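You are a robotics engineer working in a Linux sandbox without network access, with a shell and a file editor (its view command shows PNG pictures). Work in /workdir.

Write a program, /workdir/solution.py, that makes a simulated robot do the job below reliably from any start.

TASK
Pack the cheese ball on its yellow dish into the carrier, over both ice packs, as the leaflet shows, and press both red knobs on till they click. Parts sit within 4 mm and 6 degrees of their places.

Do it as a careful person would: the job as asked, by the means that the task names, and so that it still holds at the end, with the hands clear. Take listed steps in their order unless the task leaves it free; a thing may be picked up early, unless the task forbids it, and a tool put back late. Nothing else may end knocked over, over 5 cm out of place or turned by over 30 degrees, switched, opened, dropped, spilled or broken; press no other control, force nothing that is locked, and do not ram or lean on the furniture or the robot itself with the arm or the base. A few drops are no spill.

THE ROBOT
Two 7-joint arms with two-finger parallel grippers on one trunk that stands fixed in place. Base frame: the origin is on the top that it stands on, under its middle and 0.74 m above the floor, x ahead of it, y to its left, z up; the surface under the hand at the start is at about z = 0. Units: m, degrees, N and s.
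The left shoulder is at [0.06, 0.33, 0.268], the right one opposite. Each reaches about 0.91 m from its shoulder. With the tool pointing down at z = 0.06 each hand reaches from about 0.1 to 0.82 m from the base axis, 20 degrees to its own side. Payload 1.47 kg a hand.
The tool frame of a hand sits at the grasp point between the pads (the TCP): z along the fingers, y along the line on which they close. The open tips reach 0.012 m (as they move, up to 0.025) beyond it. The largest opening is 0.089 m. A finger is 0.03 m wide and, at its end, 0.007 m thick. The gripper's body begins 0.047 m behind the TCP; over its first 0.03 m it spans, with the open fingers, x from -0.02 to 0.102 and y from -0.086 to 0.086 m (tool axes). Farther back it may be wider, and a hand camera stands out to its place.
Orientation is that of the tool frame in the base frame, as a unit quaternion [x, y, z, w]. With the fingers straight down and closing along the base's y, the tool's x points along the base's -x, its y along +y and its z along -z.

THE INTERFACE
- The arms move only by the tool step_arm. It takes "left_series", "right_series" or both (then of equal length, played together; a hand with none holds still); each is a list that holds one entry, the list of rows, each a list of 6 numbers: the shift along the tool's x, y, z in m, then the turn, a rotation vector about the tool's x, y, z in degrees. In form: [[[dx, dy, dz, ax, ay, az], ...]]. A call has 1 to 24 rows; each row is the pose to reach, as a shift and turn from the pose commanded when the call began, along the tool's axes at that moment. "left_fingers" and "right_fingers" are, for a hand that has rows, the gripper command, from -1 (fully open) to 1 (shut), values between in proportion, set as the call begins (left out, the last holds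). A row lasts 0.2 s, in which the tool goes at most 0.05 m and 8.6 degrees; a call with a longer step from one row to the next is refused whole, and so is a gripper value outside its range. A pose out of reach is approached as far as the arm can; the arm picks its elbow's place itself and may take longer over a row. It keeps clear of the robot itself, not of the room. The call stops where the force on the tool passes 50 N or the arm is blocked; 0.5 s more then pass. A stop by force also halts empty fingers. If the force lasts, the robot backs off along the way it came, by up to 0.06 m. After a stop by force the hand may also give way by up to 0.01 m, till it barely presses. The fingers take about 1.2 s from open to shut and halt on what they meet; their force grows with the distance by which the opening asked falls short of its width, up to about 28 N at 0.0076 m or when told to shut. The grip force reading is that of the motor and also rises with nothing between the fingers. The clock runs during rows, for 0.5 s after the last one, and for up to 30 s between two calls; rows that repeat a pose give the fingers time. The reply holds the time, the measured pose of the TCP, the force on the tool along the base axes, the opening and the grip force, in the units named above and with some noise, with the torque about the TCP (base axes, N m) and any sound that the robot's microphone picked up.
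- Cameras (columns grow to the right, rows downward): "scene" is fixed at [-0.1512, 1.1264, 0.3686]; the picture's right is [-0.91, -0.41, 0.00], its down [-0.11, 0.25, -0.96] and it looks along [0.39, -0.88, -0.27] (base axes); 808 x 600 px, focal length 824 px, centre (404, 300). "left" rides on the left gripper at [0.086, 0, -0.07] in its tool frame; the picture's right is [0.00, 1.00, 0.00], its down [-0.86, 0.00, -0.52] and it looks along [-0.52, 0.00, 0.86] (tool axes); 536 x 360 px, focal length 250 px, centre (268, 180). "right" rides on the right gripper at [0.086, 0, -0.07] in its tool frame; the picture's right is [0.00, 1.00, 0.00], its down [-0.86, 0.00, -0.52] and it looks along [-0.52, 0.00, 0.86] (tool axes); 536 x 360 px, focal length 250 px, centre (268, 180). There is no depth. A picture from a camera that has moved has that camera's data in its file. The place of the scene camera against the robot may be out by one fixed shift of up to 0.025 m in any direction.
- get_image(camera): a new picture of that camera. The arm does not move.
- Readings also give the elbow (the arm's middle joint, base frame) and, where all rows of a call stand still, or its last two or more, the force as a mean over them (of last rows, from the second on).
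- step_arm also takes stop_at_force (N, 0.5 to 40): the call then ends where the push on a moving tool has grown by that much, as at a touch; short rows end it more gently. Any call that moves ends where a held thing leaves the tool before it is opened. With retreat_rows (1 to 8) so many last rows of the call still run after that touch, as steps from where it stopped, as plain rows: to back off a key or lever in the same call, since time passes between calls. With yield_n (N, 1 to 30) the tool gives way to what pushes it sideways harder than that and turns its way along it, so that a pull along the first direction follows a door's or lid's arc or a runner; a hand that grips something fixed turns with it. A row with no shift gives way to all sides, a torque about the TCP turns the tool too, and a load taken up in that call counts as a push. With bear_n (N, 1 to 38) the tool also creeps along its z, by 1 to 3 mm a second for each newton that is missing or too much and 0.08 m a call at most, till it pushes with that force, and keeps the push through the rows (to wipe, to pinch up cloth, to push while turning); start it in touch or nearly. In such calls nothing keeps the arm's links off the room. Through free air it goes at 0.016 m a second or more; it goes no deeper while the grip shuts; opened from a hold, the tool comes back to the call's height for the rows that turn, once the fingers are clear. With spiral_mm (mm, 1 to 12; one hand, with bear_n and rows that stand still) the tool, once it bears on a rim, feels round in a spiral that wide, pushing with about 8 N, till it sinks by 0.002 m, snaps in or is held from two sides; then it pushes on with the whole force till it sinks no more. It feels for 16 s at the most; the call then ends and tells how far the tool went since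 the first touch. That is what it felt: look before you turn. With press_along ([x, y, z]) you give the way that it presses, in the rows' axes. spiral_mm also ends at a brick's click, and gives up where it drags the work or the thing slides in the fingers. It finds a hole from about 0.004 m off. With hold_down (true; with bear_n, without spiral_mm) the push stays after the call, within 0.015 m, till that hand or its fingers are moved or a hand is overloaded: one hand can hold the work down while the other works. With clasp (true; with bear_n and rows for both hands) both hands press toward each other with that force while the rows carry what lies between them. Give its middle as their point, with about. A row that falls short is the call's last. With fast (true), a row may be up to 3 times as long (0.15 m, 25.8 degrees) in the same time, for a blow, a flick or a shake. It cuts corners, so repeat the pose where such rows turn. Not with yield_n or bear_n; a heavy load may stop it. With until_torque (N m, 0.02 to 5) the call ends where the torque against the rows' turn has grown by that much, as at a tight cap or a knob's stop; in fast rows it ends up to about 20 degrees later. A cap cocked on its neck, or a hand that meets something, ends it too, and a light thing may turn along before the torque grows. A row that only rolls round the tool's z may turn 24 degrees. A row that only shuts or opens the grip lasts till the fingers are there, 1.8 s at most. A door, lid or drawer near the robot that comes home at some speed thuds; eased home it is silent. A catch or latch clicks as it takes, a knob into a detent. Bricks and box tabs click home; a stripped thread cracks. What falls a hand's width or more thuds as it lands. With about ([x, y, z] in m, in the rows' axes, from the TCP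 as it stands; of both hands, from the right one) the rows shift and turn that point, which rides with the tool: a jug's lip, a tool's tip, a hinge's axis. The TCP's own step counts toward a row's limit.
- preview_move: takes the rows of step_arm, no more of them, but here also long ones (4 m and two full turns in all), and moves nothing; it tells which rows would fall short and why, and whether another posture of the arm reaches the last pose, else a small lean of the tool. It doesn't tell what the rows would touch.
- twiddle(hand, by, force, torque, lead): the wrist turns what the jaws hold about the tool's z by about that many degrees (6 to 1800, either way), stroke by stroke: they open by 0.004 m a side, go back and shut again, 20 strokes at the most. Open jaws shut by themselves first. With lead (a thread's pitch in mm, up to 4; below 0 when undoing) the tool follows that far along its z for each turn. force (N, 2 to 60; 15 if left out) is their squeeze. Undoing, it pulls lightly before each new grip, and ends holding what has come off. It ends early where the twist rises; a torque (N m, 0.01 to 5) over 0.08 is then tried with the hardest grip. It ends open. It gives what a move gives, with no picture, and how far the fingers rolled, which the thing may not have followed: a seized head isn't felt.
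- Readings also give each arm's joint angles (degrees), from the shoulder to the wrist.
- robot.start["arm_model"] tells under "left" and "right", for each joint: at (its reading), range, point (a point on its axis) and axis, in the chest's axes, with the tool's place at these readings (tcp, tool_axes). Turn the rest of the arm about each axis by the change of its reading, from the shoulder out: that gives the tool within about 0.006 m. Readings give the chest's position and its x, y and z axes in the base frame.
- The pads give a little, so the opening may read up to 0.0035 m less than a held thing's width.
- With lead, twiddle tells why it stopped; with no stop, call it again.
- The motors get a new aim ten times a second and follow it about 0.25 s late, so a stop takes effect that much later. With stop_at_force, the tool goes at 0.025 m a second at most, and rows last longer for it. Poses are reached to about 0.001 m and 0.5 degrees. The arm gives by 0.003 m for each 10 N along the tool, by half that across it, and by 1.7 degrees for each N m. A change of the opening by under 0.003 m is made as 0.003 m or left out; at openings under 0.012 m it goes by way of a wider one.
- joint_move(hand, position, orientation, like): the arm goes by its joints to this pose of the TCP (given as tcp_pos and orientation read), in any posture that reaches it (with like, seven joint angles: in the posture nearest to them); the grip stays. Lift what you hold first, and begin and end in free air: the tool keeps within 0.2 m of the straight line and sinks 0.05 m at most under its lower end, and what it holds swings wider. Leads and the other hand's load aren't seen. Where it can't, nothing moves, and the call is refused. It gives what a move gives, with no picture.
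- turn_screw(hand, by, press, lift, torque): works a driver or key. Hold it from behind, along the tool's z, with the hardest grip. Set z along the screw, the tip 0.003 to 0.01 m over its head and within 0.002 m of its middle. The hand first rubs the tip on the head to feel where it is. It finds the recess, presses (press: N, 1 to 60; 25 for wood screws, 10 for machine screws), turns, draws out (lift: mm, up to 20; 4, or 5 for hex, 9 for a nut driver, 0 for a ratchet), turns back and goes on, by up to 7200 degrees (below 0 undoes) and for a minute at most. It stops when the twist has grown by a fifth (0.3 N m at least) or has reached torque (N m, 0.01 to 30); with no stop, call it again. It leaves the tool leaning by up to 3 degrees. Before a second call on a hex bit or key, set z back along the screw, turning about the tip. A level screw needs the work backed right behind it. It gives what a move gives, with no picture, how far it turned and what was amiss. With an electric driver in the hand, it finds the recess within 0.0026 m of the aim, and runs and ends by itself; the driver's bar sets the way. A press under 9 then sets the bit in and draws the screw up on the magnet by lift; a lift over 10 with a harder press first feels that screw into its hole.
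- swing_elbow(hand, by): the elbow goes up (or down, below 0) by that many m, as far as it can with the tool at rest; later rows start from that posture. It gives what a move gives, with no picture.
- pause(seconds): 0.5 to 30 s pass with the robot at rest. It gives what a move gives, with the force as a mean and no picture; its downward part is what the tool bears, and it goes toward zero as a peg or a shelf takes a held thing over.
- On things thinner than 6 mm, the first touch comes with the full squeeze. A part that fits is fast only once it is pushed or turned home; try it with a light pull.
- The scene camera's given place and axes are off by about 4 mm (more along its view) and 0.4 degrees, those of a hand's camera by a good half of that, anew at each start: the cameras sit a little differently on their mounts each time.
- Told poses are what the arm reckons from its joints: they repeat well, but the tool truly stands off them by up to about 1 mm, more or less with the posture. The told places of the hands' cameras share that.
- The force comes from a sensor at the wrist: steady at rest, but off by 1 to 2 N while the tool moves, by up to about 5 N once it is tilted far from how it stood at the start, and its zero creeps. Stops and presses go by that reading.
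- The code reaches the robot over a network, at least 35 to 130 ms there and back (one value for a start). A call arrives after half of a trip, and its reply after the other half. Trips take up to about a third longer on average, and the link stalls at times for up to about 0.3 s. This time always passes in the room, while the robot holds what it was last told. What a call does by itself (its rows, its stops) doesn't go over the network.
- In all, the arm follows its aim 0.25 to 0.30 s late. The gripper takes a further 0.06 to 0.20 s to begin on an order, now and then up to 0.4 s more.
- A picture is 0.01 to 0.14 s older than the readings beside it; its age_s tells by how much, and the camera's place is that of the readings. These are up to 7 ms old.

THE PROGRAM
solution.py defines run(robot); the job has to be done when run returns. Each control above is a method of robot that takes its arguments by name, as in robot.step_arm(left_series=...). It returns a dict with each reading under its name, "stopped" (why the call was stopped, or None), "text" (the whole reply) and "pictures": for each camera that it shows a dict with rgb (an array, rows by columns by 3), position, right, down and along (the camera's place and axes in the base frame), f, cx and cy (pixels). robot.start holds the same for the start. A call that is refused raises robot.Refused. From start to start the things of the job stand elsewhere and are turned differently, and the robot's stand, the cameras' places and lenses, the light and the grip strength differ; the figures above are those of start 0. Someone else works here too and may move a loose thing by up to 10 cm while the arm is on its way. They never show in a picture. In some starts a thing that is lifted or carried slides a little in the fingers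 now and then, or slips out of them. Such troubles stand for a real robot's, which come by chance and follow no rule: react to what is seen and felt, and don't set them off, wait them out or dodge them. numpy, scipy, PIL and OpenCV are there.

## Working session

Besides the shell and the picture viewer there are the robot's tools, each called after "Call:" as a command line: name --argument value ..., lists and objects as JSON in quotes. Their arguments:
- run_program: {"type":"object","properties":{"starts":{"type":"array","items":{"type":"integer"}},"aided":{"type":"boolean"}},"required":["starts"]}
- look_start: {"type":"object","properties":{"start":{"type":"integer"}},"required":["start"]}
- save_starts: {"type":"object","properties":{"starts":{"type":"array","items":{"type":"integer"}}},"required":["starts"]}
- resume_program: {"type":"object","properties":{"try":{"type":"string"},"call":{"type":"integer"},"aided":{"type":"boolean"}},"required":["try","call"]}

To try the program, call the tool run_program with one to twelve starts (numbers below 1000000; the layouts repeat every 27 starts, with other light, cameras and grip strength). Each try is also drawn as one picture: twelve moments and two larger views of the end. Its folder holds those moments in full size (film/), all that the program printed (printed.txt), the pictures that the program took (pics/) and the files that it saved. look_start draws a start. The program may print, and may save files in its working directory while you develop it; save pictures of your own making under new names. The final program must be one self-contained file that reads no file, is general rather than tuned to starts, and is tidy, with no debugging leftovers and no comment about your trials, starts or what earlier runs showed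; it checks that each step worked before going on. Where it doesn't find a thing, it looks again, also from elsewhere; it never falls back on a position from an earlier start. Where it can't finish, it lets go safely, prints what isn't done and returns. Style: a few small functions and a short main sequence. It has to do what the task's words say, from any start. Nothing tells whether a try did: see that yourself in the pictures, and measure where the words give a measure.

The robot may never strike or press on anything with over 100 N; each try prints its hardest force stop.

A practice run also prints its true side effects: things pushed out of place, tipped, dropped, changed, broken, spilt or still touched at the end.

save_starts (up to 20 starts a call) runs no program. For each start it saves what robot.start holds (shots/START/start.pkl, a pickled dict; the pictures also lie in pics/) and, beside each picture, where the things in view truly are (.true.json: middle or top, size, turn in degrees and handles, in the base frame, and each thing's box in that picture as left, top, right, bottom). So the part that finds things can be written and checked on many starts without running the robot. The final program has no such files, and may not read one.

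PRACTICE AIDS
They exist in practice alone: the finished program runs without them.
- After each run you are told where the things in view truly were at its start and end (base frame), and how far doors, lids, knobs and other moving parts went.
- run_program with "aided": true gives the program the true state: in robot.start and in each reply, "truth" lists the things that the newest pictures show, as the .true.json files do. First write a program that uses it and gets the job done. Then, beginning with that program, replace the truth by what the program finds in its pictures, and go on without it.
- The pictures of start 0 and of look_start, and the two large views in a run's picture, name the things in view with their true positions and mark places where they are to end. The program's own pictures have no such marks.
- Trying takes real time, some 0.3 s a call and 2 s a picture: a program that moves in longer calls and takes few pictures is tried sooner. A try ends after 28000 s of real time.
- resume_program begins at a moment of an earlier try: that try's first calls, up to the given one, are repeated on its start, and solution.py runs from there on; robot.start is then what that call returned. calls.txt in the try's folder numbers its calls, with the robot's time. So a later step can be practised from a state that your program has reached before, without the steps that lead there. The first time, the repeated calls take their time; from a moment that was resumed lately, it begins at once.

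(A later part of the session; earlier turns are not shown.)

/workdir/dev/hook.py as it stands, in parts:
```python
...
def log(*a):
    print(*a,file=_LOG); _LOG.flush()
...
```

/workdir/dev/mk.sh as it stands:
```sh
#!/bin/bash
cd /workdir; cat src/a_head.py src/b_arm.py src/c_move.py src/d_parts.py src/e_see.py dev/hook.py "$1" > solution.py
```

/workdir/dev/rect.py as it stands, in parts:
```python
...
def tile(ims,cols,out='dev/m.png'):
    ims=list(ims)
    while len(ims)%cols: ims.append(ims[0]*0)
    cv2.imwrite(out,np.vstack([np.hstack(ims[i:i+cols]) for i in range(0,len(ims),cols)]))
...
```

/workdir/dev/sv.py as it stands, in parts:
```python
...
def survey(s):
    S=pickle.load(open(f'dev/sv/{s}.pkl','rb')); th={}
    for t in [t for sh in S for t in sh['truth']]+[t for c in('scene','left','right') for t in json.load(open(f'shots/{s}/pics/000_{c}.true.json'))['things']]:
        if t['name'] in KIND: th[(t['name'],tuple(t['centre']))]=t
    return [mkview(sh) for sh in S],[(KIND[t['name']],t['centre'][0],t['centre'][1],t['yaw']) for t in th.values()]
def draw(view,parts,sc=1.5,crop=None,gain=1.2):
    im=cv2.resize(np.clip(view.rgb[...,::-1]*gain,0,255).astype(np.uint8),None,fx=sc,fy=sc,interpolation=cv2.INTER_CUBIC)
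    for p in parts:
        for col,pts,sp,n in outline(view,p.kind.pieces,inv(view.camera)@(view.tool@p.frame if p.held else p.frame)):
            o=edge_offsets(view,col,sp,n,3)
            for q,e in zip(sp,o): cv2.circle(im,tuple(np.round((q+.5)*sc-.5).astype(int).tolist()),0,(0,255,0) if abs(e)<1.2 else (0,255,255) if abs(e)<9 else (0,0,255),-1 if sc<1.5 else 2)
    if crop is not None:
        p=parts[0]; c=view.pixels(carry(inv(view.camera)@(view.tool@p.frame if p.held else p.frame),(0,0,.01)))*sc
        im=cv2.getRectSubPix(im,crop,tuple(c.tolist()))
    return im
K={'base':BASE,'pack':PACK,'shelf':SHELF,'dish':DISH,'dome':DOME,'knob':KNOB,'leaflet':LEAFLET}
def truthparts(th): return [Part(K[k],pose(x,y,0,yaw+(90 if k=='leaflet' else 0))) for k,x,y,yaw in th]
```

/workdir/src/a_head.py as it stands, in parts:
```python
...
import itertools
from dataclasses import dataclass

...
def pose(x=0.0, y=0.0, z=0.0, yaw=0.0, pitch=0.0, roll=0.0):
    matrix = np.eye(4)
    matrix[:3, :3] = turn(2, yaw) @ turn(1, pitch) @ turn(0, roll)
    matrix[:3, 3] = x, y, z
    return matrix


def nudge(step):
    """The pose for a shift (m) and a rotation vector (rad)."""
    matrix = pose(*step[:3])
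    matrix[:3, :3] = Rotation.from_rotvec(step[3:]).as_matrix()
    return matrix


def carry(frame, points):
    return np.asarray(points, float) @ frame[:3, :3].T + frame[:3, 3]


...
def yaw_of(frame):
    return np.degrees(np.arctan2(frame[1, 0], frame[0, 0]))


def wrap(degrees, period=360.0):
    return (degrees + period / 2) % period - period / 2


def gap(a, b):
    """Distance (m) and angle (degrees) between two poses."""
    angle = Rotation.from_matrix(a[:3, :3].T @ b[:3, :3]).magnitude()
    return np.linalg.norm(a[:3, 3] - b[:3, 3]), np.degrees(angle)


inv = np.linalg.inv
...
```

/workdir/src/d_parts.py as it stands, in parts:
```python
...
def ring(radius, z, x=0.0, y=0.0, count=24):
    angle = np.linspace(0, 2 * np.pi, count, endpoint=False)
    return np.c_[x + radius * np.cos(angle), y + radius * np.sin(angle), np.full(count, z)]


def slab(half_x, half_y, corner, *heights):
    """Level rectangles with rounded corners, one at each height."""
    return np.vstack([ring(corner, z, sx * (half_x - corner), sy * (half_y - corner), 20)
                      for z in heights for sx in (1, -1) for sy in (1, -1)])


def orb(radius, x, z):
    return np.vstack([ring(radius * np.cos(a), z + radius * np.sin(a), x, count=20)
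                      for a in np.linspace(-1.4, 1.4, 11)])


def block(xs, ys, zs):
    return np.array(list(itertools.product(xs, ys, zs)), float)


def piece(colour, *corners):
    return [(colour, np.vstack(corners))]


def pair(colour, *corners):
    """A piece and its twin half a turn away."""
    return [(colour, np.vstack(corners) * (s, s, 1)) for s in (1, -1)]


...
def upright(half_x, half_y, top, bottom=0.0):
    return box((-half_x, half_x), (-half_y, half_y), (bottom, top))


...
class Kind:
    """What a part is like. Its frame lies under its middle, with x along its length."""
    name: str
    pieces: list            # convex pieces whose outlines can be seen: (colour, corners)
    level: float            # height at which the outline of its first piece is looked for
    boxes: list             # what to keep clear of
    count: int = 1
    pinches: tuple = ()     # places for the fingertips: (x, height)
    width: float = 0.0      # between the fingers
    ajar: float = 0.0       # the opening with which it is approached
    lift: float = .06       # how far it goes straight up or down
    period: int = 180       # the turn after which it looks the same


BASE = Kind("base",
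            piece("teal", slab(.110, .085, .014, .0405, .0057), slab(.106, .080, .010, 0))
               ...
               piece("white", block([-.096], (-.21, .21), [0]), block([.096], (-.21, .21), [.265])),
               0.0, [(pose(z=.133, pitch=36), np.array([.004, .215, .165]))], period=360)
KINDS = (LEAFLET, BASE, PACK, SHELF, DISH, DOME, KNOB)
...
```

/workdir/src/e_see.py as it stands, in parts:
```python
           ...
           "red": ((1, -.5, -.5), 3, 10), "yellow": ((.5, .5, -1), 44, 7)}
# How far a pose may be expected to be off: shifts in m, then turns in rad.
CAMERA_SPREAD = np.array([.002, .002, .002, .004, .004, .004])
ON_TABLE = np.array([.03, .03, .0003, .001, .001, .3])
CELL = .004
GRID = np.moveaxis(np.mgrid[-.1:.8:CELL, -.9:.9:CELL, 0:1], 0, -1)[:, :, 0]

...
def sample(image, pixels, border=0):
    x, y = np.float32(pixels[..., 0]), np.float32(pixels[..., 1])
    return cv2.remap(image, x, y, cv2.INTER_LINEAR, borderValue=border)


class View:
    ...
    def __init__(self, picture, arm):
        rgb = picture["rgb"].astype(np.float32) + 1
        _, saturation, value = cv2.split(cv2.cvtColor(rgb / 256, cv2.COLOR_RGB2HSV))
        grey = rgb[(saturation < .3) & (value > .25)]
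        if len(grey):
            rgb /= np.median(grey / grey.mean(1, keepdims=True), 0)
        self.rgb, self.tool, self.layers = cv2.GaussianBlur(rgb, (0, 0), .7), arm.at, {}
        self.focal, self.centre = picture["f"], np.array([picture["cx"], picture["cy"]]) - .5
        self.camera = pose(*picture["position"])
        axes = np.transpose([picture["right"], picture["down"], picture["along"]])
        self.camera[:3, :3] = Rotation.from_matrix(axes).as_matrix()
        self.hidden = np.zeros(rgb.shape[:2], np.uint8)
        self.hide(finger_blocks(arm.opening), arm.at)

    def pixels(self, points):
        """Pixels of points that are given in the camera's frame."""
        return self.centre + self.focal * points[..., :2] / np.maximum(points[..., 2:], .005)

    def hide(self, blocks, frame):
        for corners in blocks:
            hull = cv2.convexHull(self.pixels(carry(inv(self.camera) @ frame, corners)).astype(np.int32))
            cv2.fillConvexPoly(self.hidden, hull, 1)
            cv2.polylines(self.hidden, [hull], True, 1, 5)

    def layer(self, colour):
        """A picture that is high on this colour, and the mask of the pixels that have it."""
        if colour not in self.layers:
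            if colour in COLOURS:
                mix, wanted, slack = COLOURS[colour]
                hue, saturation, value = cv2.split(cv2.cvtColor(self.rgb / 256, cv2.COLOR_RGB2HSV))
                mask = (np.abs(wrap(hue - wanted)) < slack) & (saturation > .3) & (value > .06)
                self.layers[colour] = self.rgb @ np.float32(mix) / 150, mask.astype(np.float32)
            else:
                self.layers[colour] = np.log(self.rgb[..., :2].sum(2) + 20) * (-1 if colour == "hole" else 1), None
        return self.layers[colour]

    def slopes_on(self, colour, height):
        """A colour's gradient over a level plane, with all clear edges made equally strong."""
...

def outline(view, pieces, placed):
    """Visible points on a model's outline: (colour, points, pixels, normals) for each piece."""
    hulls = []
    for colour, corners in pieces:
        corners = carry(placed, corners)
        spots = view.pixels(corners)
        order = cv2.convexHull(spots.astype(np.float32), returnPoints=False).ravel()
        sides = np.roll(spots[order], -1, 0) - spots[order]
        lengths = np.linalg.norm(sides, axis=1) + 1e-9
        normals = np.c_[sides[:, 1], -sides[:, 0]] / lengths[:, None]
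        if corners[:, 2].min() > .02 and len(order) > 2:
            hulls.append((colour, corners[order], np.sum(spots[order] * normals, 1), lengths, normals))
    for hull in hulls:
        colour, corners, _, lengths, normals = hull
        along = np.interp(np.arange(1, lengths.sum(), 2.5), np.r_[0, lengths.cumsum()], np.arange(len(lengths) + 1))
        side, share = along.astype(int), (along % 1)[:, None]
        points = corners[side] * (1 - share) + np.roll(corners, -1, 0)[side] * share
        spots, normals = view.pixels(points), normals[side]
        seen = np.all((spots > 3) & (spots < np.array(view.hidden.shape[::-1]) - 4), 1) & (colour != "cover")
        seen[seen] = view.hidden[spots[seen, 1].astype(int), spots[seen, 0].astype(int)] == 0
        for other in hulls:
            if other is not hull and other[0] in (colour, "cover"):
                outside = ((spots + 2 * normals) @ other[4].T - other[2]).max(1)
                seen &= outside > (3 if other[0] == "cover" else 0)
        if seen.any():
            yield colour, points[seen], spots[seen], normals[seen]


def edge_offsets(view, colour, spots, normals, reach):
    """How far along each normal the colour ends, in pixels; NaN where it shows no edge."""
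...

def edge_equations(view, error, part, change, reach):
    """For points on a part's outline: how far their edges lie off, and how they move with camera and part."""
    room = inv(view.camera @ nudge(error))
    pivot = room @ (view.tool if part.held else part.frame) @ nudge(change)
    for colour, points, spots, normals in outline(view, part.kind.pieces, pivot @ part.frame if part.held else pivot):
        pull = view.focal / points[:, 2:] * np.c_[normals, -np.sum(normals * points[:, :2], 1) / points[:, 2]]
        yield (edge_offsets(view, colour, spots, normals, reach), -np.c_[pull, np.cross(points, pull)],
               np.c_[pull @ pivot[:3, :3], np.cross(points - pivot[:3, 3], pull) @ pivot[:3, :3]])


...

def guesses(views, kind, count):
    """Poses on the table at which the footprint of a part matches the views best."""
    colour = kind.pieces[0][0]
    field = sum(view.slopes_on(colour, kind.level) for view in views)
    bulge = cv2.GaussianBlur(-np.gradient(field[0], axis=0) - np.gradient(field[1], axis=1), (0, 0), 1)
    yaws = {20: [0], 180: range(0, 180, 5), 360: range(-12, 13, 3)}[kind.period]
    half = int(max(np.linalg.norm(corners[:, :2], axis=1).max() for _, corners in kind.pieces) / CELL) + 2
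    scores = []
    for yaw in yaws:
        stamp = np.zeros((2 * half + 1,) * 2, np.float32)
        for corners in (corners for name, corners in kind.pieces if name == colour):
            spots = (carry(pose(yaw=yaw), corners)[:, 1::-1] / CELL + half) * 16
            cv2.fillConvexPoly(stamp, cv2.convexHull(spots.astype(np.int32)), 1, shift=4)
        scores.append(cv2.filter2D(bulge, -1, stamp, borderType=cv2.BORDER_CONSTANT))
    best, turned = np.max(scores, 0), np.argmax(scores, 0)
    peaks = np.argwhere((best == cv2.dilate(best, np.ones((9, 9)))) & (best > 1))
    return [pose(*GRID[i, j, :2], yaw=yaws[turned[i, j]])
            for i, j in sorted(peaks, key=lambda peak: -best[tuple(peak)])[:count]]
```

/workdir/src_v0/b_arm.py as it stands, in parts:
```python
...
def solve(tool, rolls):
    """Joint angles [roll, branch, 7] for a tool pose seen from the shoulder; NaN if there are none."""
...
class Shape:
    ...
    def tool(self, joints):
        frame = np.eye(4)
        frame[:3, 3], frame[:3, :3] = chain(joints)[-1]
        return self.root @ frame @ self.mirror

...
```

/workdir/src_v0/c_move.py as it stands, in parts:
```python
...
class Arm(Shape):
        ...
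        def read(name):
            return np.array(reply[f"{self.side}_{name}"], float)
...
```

View /workdir/dev/m.png

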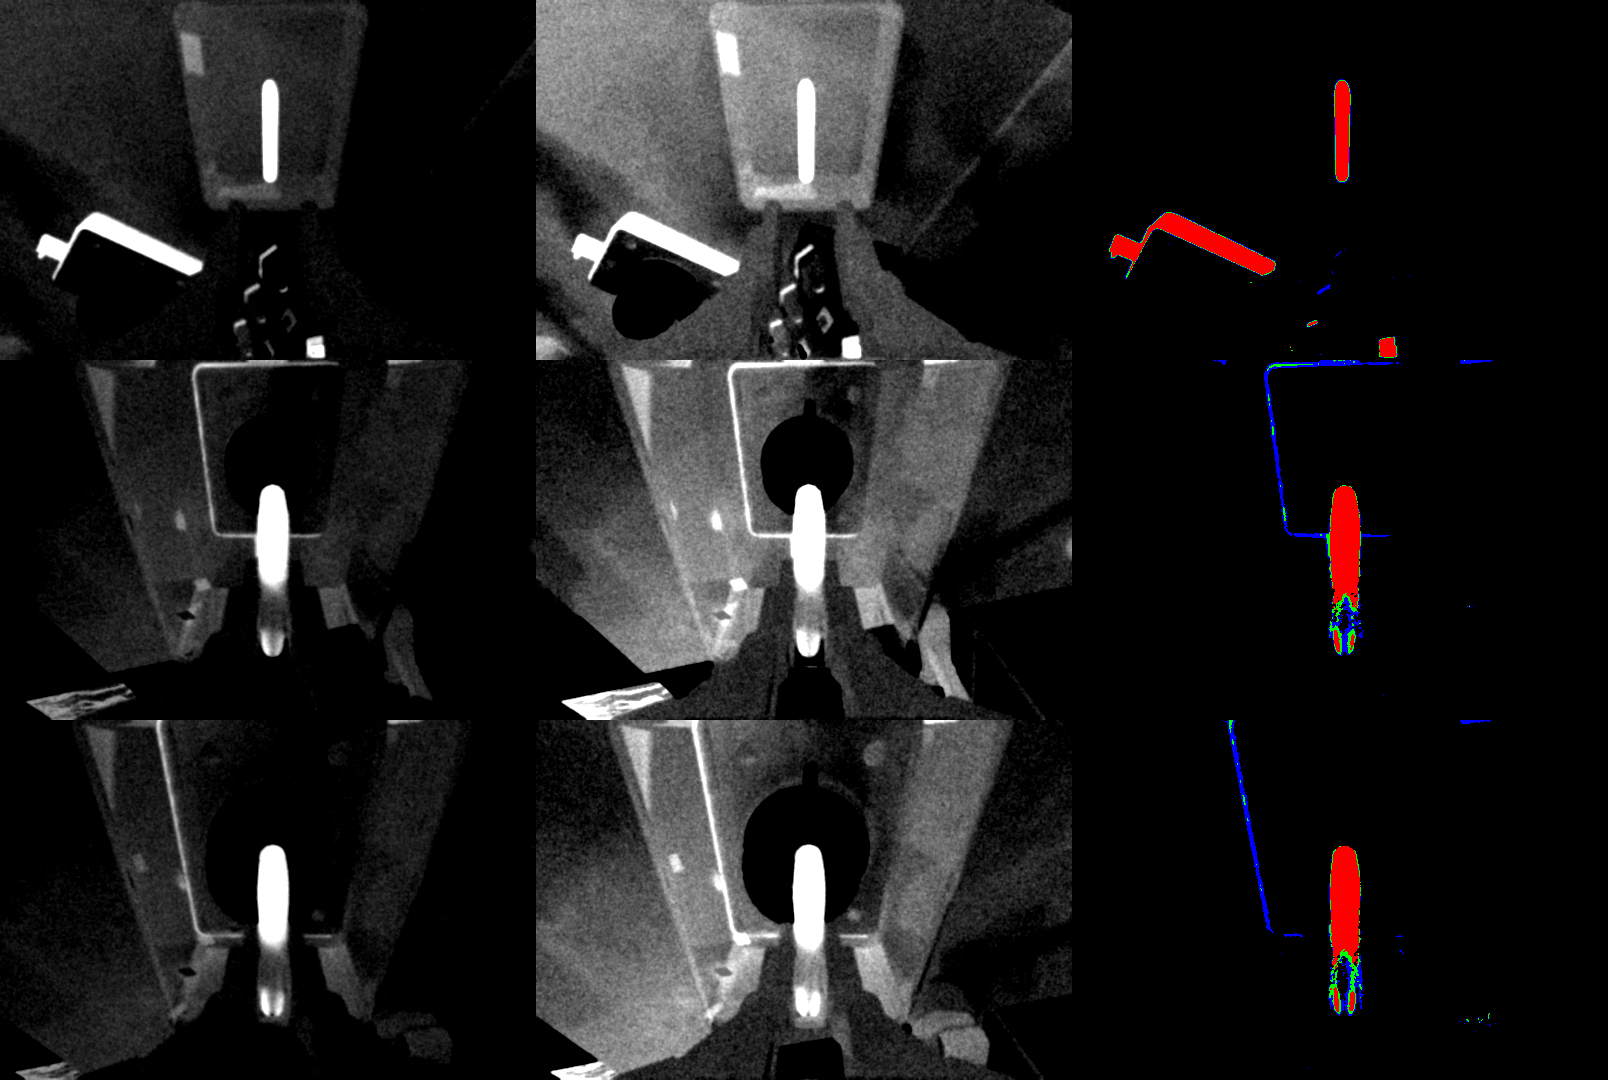

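```bash
cd /workdir && python - <<'E'
s=open('src/d_parts.py').read()
a=s.index('BASE = Kind(')
s=s[:a]+'''def base_pieces(colour):
    return (piece(colour, slab(.110, .085, .014, .0405, .0057), slab(.106, .080, .010, 0))
            + pair(colour, block((.108, .1487), (-.0217, .0217), (.035, .0405)))
            + pair("teal", ring(.0042, .044, .133), ring(.0042, .0587, .133), ring(.002, .061, .133)))


BASE = Kind("base", base_pieces("teal"), .03,
            [upright(.110, .085, .041), upright(.149, .022, .041, .034), upright(.138, .005, .061, .04)])
BASE_UNDER_DOME = replace(BASE, pieces=base_pieces("misty"))
PACK = Kind("ice pack", piece("blue", slab(.0748, .0262, .0054, .0022, .019), slab(.0726, .024, .003, 0, .0212)),
            .012, [upright(.075, .0265, .022)],
            count=2, pinches=((0, .009), (-.015, .009), (.015, .009)), width=.053, ajar=.075)
SHELF = Kind("shelf", piece("white", slab(.1047, .0796, .010, .004))
             + pair("hole", ring(.0086, .004, .078, .052)) + pair("hole", ring(.0086, .004, .078, -.052))
             + pair("cover", block((.08, .1), (-.003, .003), (.004, .036))),
             .004, [upright(.105, .080, .012), upright(.100, .003, .036)],
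             pinches=((-.087, .012),), width=.006, ajar=.035)
DISH = Kind("dish", piece("yellow", ring(.0568, .0117, count=48), ring(.0568, .0139, count=48))
            + pair("yellow", *[block([x], (-.0027, .0027), [z]) for x, z in
                               ((.0555, .051), (.0733, .051), (.0728, .024), (.051, .008))])
            + piece("cover", orb(.044, 0, .051)),
            .02, [upright(.057, .040, .014), upright(.040, .057, .014), upright(.038, .038, .095),
                  upright(.074, .003, .051)],
            pinches=((-.0645, .028),), leans=(0, -10, -20, -30), width=.006, ajar=.035)
DOME = Kind("dome", piece("teal", orb(.006, -.032, .1274), orb(.006, .032, .1274))
            + pair("teal", orb(.006, .032, .1274), orb(.006, .040, .119))
            + pair("teal", orb(.006, .040, .119), ring(.006, .100, .040))
            + pair("white", block((.110, .149), (-.0203, .0203), [.004])) + pair("hole", ring(.0051, .004, .133))
            + piece("clear", slab(.110, .085, .014, 0), slab(.104, .079, .012, .098)),
            .122, [upright(.104, .080, .100), upright(.110, .085, .030), upright(.149, .020, .005),
                   upright(.046, .006, .137)],
            pinches=((0, .116),), width=.013, ajar=.045, lift=.11)
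KNOB = Kind("knob", piece("red", ring(.0117, .0178), ring(.0117, .0208), ring(.0105, .022))
            + piece("red", ring(.0102, 0), ring(.0102, .018)),
            .012, [upright(.012, .012, .022)],
            count=2, pinches=((0, .007),), width=.024, ajar=.05, period=20)
LEAFLET = Kind("leaflet", piece("white", block([0], (-.21, .21), [0]), block([.151], (-.21, .21), [.265])),
               0.0, [(pose(.0755, 0, .133, pitch=29.7), np.array([.004, .215, .155]))], period=360)


@dataclass(eq=False)
class Part:
    """A part and its pose: in the room, or in the tool's frame while it is held."""
    kind: Kind
    frame: np.ndarray
    held: bool = False

    def boxes(self):
        return [(self.frame @ frame, half) for frame, half in self.kind.boxes]
'''
s=s.replace('''    width: float = 0.0      # between''','''    leans: tuple = (0, -10, 10, -20, 20, -30, 30, 40)       # of the hand, about the line on which it closes
    width: float = 0.0      # between''')
open('src/d_parts.py','w').write(s)
s=open('src/a_head.py').read().replace('import dataclass','import dataclass, replace'); open('src/a_head.py','w').write(s)
s=open('src/e_see.py').read()
s=s.replace('''# How far a pose may''','''# Faint tints, which have no hue to go by: the dome's clear wall, and teal that is seen through it.
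TINTS = {"clear": (-1, 0, 1), "misty": (-1, .5, .5)}
# How far a pose may''')
s=s.replace('-.1:.8:CELL','-.1:.9:CELL')
s=s.replace('''self.rgb, self.tool, self.layers = cv2.GaussianBlur(rgb, (0, 0), .7), arm.at, {}''','''self.rgb, self.side, self.tool, self.layers = cv2.GaussianBlur(rgb, (0, 0), .7), arm.side, arm.at, {}''')
s=s.replace('''            else:
                self.layers[colour] = np.log(''','''            elif colour in TINTS:
                self.layers[colour] = cv2.GaussianBlur(self.rgb @ np.float32(TINTS[colour]), (0, 0), 1.2) / 30, None
            else:
                self.layers[colour] = np.log(''')
s=s.replace('''def outline(view, pieces, placed):
    """Visible points on a model's outline: (colour, points, pixels, normals) for each piece."""
    hulls = []
    for colour, corners in pieces:
        corners = carry(placed, corners)
''','''def outline(view, pieces):
    """Visible points on the outlines of pieces in the camera's frame: (colour, points, pixels, normals)."""
    hulls = []
    for colour, corners in pieces:
''')
a=s.index('def edge_equations'); b=s.index('def guesses')
s=s[:a]+'''def edge_equations(view, error, part, change, screens, reach):
    """For points on a part's outline: how far their edges lie off, and how they move with camera and part."""
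    room = inv(view.camera @ nudge(error))
    pivot = room @ (view.tool if part.held else part.frame) @ nudge(change)
    placed = pivot @ part.frame if part.held else pivot
    pieces = [(colour, carry(placed, corners)) for colour, corners in part.kind.pieces]
    for screen in screens:
        placed = room @ (view.tool @ screen.frame if screen.held else screen.frame)
        pieces += [("cover", carry(placed, corners)) for colour, corners in screen.kind.pieces if colour != "clear"]
    for colour, points, spots, normals in outline(view, pieces):
        pull = view.focal / points[:, 2:] * np.c_[normals, -np.sum(normals * points[:, :2], 1) / points[:, 2]]
        yield (edge_offsets(view, colour, spots, normals, reach), -np.c_[pull, np.cross(points, pull)],
               np.c_[pull @ pivot[:3, :3], np.cross(points - pivot[:3, 3], pull) @ pivot[:3, :3]])


def fit(views, spreads, screens=(), reaches=(10, 6, 3, 2)):
    """Moves parts (the keys of spreads) till their outlines lie on the edges in the views.

    The errors of the cameras' places are found along with them. Screens are parts that may hide
    the others, foremost first. Returns for each part the share of its outline that lies on an edge.
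    """
    slots = {key: slice(6 * i, 6 * i + 6) for i, key in enumerate([*spreads, "left", "right"])}
    spread = np.concatenate([*spreads.values(), CAMERA_SPREAD, CAMERA_SPREAD])
    values = np.zeros(len(spread))
    for reach in reaches:
        misses, slopes, owners = [np.zeros(0)], [np.zeros((0, len(values)))], []
        for part, view in itertools.product(spreads, views):
            before = list(itertools.takewhile(lambda screen: screen is not part, screens))
            for miss, by_camera, by_part in edge_equations(view, values[slots[view.side]], part,
                                                           values[slots[part]], before, reach):
                misses.append(miss)
                slopes.append(np.zeros((len(miss), len(values))))
                slopes[-1][:, slots[part]], slopes[-1][:, slots[view.side]] = by_part, by_camera
                owners += [part] * len(miss)
        misses, slopes = np.nan_to_num(np.concatenate(misses), nan=1e4), np.vstack(slopes)
        step = np.zeros(len(values))
        for scale in np.geomspace(reach, max(reach / 5, .6), 5):
            weights = .2 / (1 + ((misses - slopes @ step) / scale) ** 2) ** 2
            step = np.linalg.solve(slopes.T @ (slopes * weights[:, None]) + np.diag(spread ** -2),
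                                   slopes.T @ (weights * misses) - values / spread ** 2)
        values = values + step
    shares = {}
    for part in spreads:
        change = nudge(values[slots[part]])
        part.frame = change @ part.frame if part.held else part.frame @ change
        hits = np.abs(misses - slopes @ step)[[owner is part for owner in owners]] < 1.3
        shares[part] = hits.sum() / max(len(hits), 12 if part.kind is KNOB else 50)
    return shares


'''+s[b:]
s+='''

def detect(views, kind, count, allowed=lambda frame: True):
    """Up to so many parts of this kind that show on the table, the clearest first."""
    shares = {}
    for frame in guesses(views, kind, 6):
        shares.update(fit(views, {Part(kind, frame): ON_TABLE}))
    found, apart = [], .02 if kind is KNOB else .045
    for part in sorted(shares, key=shares.get, reverse=True):
        if (shares[part] > kind.clarity and allowed(part.frame)
                and all(gap(part.frame, other.frame)[0] > apart for other in found)):
            found.append(part)
    return found[:count]


def table_edges(views):
    """Where the table top ends: its far edge, and its right and left edges."""
    slopes = np.array([view.slopes_on("white", 0) for view in views])
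    xs, ys, width = GRID[:, 0, 0], GRID[0, :, 1], round(TABLE_WIDTH / CELL)
    lines = np.convolve(np.abs(slopes[:, 1, (xs > .1) & (xs < .7)].mean(1)).sum(0), [1, 2, 1], "same")
    right = np.argmax((lines[:-width] * lines[width:]) * (ys[:-width] < -.42) * (ys[width:] > .35))
    lines = np.convolve(np.abs(slopes[:, 0, :, right:right + width].mean(2)).sum(0), [1, 2, 1], "same")
    return xs[np.argmax(lines * (xs > .6))], ys[right], ys[right + width]
'''
s=s.replace('CELL = .004\n','TABLE_WIDTH = 1.16\nCELL = .004\n')
open('src/e_see.py','w').write(s)
s=open('src/d_parts.py').read()
s=s.replace('''    count: int = 1
''','''    count: int = 1
    clarity: float = .5     # the least share of its outline that has to show
''').replace('pinches=((-.087','clarity=.7, pinches=((-.087').replace('period=360)','clarity=.65, period=360)').replace('count=2, pinches=((0, .009)','count=2, clarity=.45, pinches=((0, .009)')
open('src/d_parts.py','w').write(s)
s=open('dev/sv.py').read()
s=s.replace("outline(view,p.kind.pieces,inv(view.camera)@(view.tool@p.frame if p.held else p.frame))","outline(view,[(c,carry(inv(view.camera)@(view.tool@p.frame if p.held else p.frame),k)) for c,k in p.kind.pieces])")
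s=s.replace("pose(x,y,0,yaw+(90 if k=='leaflet' else 0)))","pose(x,y,0,yaw+90)@pose(-.096) if k=='leaflet' else pose(x,y,0,yaw))")
open('dev/sv.py','w').write(s)
E
cat > dev/t4.py <<'E'
exec(open('dev/sv.py').read())
import time
res={k:dict(true=[],false=[],err=[],rank=[],miss=[]) for k in (LEAFLET,BASE,PACK,DISH,DOME,KNOB,SHELF)}
t0=time.time(); E=[]
for s in range(27):
    V,th=survey(s); T=truthparts(th); y0=round((T[[p.kind for p in T].index(LEAFLET)].frame[1,3]+.004)*10)/10-.004
    for kind,R in res.items():
        tr=[p for p in T if p.kind is kind]; hit={}
        for r,g in enumerate(guesses(V,kind,6)):
            p=Part(kind,g); sh=fit(V,{p:ON_TABLE})[p]
            e=[(gap(p.frame,t.frame)[0],0 if kind is KNOB else abs(wrap(yaw_of(p.frame)-yaw_of(t.frame),180))) for t in tr]; i=int(np.argmin([a[0] for a in e]))
            if e[i][0]<.015 and e[i][1]<8:
                if i not in hit: hit[i]=p; R['true'].append((round(sh,2),s)); R['err'].append(e[i]); R['rank'].append(r)
            else: R['false'].append((round(sh,2),s,round(e[i][0],3),round(e[i][1])))
        R['miss']+=[s for i in range(len(tr)) if i not in hit]
        if kind in(LEAFLET,BASE) and hit:
            for v in V: v.hide([c for _,c in kind.pieces],hit[0].frame)
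        if kind is LEAFLET: E.append(np.array(table_edges(V))-(0,y0,y0))
f=lambda L:[tuple(float(x) for x in a) for a in L]
for k,r in res.items():
    if r['true']: print(k.name,'miss',r['miss'],'rank',np.bincount(r['rank']),'maxerr',np.max(r['err'],0)*[1000,1],'\n  worst true',f(sorted(r['true'])[:4]),'\n  best false',f(sorted(r['false'])[-4:]))
print(np.array(E).T); print(time.time()-t0)
E
OMP_NUM_THREADS=1 python dev/t4.py
```

```text
leaflet miss [3, 11, 14, 24] rank [16  6  1] maxerr [5.731 0.578] 
  worst true [(0.8, 22.0), (0.83, 8.0), (0.86, 15.0), (0.89, 23.0)] 
  best false [(0.72, 17.0, 0.069, 0.0), (0.73, 16.0, 0.046, 0.0), (0.75, 17.0, 0.023, 0.0), (0.75, 17.0, 0.032, 0.0)]
base miss [] rank [27] maxerr [5.552 0.652] 
  worst true [(0.93, 11.0), (0.94, 6.0), (0.95, 2.0), (0.95, 4.0)] 
  best false [(0.3, 12.0, 0.035, 90.0), (0.32, 16.0, 0.034, 90.0), (0.35, 20.0, 0.034, 90.0), (0.36, 20.0, 0.032, 90.0)]
ice pack miss [] rank [27 27] maxerr [11.06   4.264] 
  worst true [(0.58, 5.0), (0.59, 17.0), (0.61, 10.0), (0.61, 24.0)] 
  best false [(0.39, 23.0, 0.067, 88.0), (0.41, 0.0, 0.067, 89.0), (0.41, 9.0, 0.071, 90.0), (0.42, 16.0, 0.07, 89.0)]
dish miss [] rank [27] maxerr [7.016 1.014] 
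  worst true [(0.75, 11.0), (0.89, 8.0), (0.89, 15.0), (0.89, 26.0)] 
  best false [(0.28, 7.0, 0.096, 3.0), (0.37, 12.0, 0.001, 72.0), (0.58, 13.0, 0.005, 79.0), (0.61, 17.0, 0.002, 39.0)]
dome miss [] rank [27] maxerr [5.396 0.668] 
  worst true [(0.65, 22.0), (0.65, 24.0), (0.67, 5.0), (0.68, 20.0)] 
  best false [(0.23, 19.0, 0.033, 88.0), (0.24, 0.0, 0.037, 89.0), (0.31, 13.0, 0.037, 89.0), (0.35, 10.0, 0.035, 89.0)]
knob miss [] rank [27 27] maxerr [10.502  0.   ] 
  worst true [(0.67, 11.0), (0.71, 11.0), (0.78, 23.0), (0.8, 24.0)] 
  best false [(0.23, 24.0, 0.21, 0.0), (0.24, 3.0, 0.553, 0.0), (0.26, 11.0, 0.465, 0.0), (0.27, 14.0, 0.398, 0.0)]
shelf miss [14] rank [20  2  2  2] maxerr [7.941 0.714] 
  worst true [(0.83, 11.0), (0.97, 22.0), (0.99, 0.0), (0.99, 16.0)] 
  best false [(0.55, 22.0, 0.035, 90.0), (0.58, 9.0, 0.039, 90.0), (0.58, 16.0, 0.034, 1.0), (0.58, 16.0, 0.036, 90.0)]
[[ 0.836  0.82   0.764  0.832  0.832  0.82   0.748  0.832  0.832  0.824  0.828  0.756  0.832  0.82   0.832  0.828  0.748  0.824  0.824  0.824  0.752  0.848  0.752  0.832  0.824  0.828  0.824]
 [-0.592 -0.596 -0.544 -0.572 -0.596 -0.592 -0.568 -0.596 -0.596 -0.576 -0.572 -0.576 -0.544 -0.6   -0.592 -0.576 -0.596 -0.572 -0.592 -0.596 -0.568 -0.588 -0.568 -0.572 -0.624 -0.572 -0.572]
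 [ 0.568  0.564  0.616  0.588  0.564  0.568  0.592  0.564  0.564  0.584  0.588  0.584  0.616  0.56   0.568  0.584  0.564  0.588  0.568  0.564  0.592  0.572  0.592  0.588  0.536  0.588  0.588]]
52.05646109580994
```

```bash
cd /workdir && python - <<'E'
exec(open('dev/sv.py').read())
ims=[];PY=[];PX=[]
for s in range(27):
    V,th=survey(s); T=truthparts(th); L=[p for p in T if p.kind is LEAFLET][0]; y0=round((L.frame[1,3]+.004)*10)/10-.004
    for v in V: v.hide([c for _,c in LEAFLET.pieces],L.frame)
    sl=np.array([v.slopes_on('white',0) for v in V]); xs,ys=GRID[:,0,0],GRID[0,:,1]
    py=sl[:,1,(xs>.1)&(xs<.7)].mean(1).sum(0); j=np.argmin(abs(ys-y0)); PY.append(np.pad(py,100)[j-70:j+270])
    PX.append(sl[:,0,:,j-140:j+140].mean(2).sum(0))
    if s in(1,2,12):
        for i in(1,3):
            v=V[i]; im=sample(v.rgb[...,::-1].copy(),v.pixels(carry(inv(v.camera),GRID)))[::-1,::-1].clip(0,255).astype(np.uint8).copy()
            for y in(y0-.572,y0+.564): cv2.circle(im,(int(449-(y+.9)/CELL),240),3,(0,0,255),-1)
            cv2.circle(im,(5,int(249-(.752+.1)/CELL)),3,(0,0,255),-1); ims.append(im)
tile(ims[::2]+ims[1::2],3); a=cv2.imread('dev/m.png')
f=lambda P,w:cv2.cvtColor(cv2.resize(np.clip(128+np.array(P)*100,0,255).astype(np.uint8),(w,108),interpolation=0),8)
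cv2.imwrite('dev/m.png',np.vstack([a,f(PY,1350),f(PX,1350)]))
m=np.mean(PY,0); yy=(np.arange(340)-170)*CELL; print([(round(float(y),3),round(float(v),2)) for y,v in zip(yy,m) if abs(v)>.15]); print([(round(float(y),3),round(float(v),2)) for y,v in zip(xs,np.mean(PX,0)) if abs(v)>.15])
E
```

```text
[(-0.624, -0.2), (-0.62, -0.33), (-0.616, -0.5), (-0.612, -0.62), (-0.608, -0.67), (-0.604, -0.69), (-0.6, -0.8), (-0.596, -0.93), (-0.592, -0.86), (-0.588, -0.29), (-0.584, 0.29), (-0.58, 0.54), (-0.576, 0.54), (-0.572, 0.47), (-0.568, 0.39), (-0.564, 0.33), (-0.56, 0.28), (-0.556, 0.23), (-0.172, -0.19), (-0.168, -0.21), (-0.164, -0.2), (-0.16, -0.22), (-0.156, -0.25), (-0.152, -0.28), (-0.148, -0.28), (-0.144, -0.27), (-0.14, -0.27), (-0.136, -0.3), (-0.132, -0.29), (-0.128, -0.28), (-0.124, -0.28), (-0.12, -0.26), (-0.116, -0.26), (-0.112, -0.26), (-0.108, -0.26), (-0.104, -0.2), (-0.1, -0.17), (-0.096, -0.17), (0.024, -0.16), (0.028, -0.19), (0.032, -0.16), (0.1, 0.2), (0.104, 0.24), (0.108, 0.22), (0.112, 0.23), (0.116, 0.25), (0.12, 0.26), (0.124, 0.22), (0.128, 0.19), (0.132, 0.18), (0.136, 0.18), (0.14, 0.18), (0.144, 0.15), (0.264, -0.17), (0.268, -0.16), (0.472, -0.18), (0.476, -0.18), (0.56, -0.22), (0.564, -0.29), (0.568, -0.36), (0.572, -0.43), (0.576, -0.43), (0.58, -0.43), (0.584, -0.58), (0.588, -0.79), (0.592, -0.65), (0.6, 0.53), (0.604, 0.72), (0.608, 0.73), (0.612, 0.67), (0.616, 0.52), (0.62, 0.29), (0.644, 0.19), (0.648, 0.28), (0.652, 0.27), (0.656, 0.16), (0.664, 0.15), (0.668, 0.22), (0.672, 0.26), (0.676, 0.3)]
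[(-0.064, 0.2), (-0.06, 0.47), (-0.056, 0.65), (-0.052, 0.59), (-0.048, 0.35), (-0.024, -0.15), (-0.02, -0.15), (0.02, -0.15), (0.032, -0.15), (0.036, -0.17), (0.04, -0.2), (0.044, -0.21), (0.048, -0.22), (0.052, -0.23), (0.056, -0.25), (0.06, -0.27), (0.064, -0.29), (0.068, -0.32), (0.072, -0.35), (0.076, -0.35), (0.08, -0.31), (0.084, -0.25), (0.088, -0.21), (0.092, -0.17), (0.104, -0.15), (0.108, -0.19), (0.112, -0.22), (0.116, -0.18), (0.128, 0.2), (0.132, 0.17), (0.312, -0.15), (0.316, -0.16), (0.52, -0.22), (0.524, -0.28), (0.528, -0.24), (0.712, -0.17), (0.716, -0.2), (0.72, -0.23), (0.724, -0.27), (0.728, -0.31), (0.732, -0.32), (0.736, -0.18), (0.744, 0.45), (0.748, 0.53), (0.752, 0.49), (0.756, 0.45), (0.76, 0.41), (0.764, 0.32), (0.768, 0.21), (0.772, 0.15), (0.788, 0.15), (0.792, 0.18), (0.796, 0.17), (0.8, 0.2), (0.804, 0.24), (0.808, 0.29), (0.812, 0.34), (0.816, 0.4), (0.82, 0.46), (0.824, 0.5), (0.828, 0.51), (0.832, 0.47), (0.836, 0.43), (0.84, 0.4), (0.844, 0.38), (0.848, 0.38), (0.852, 0.38), (0.856, 0.38), (0.86, 0.35), (0.864, 0.29), (0.868, 0.2)]
```

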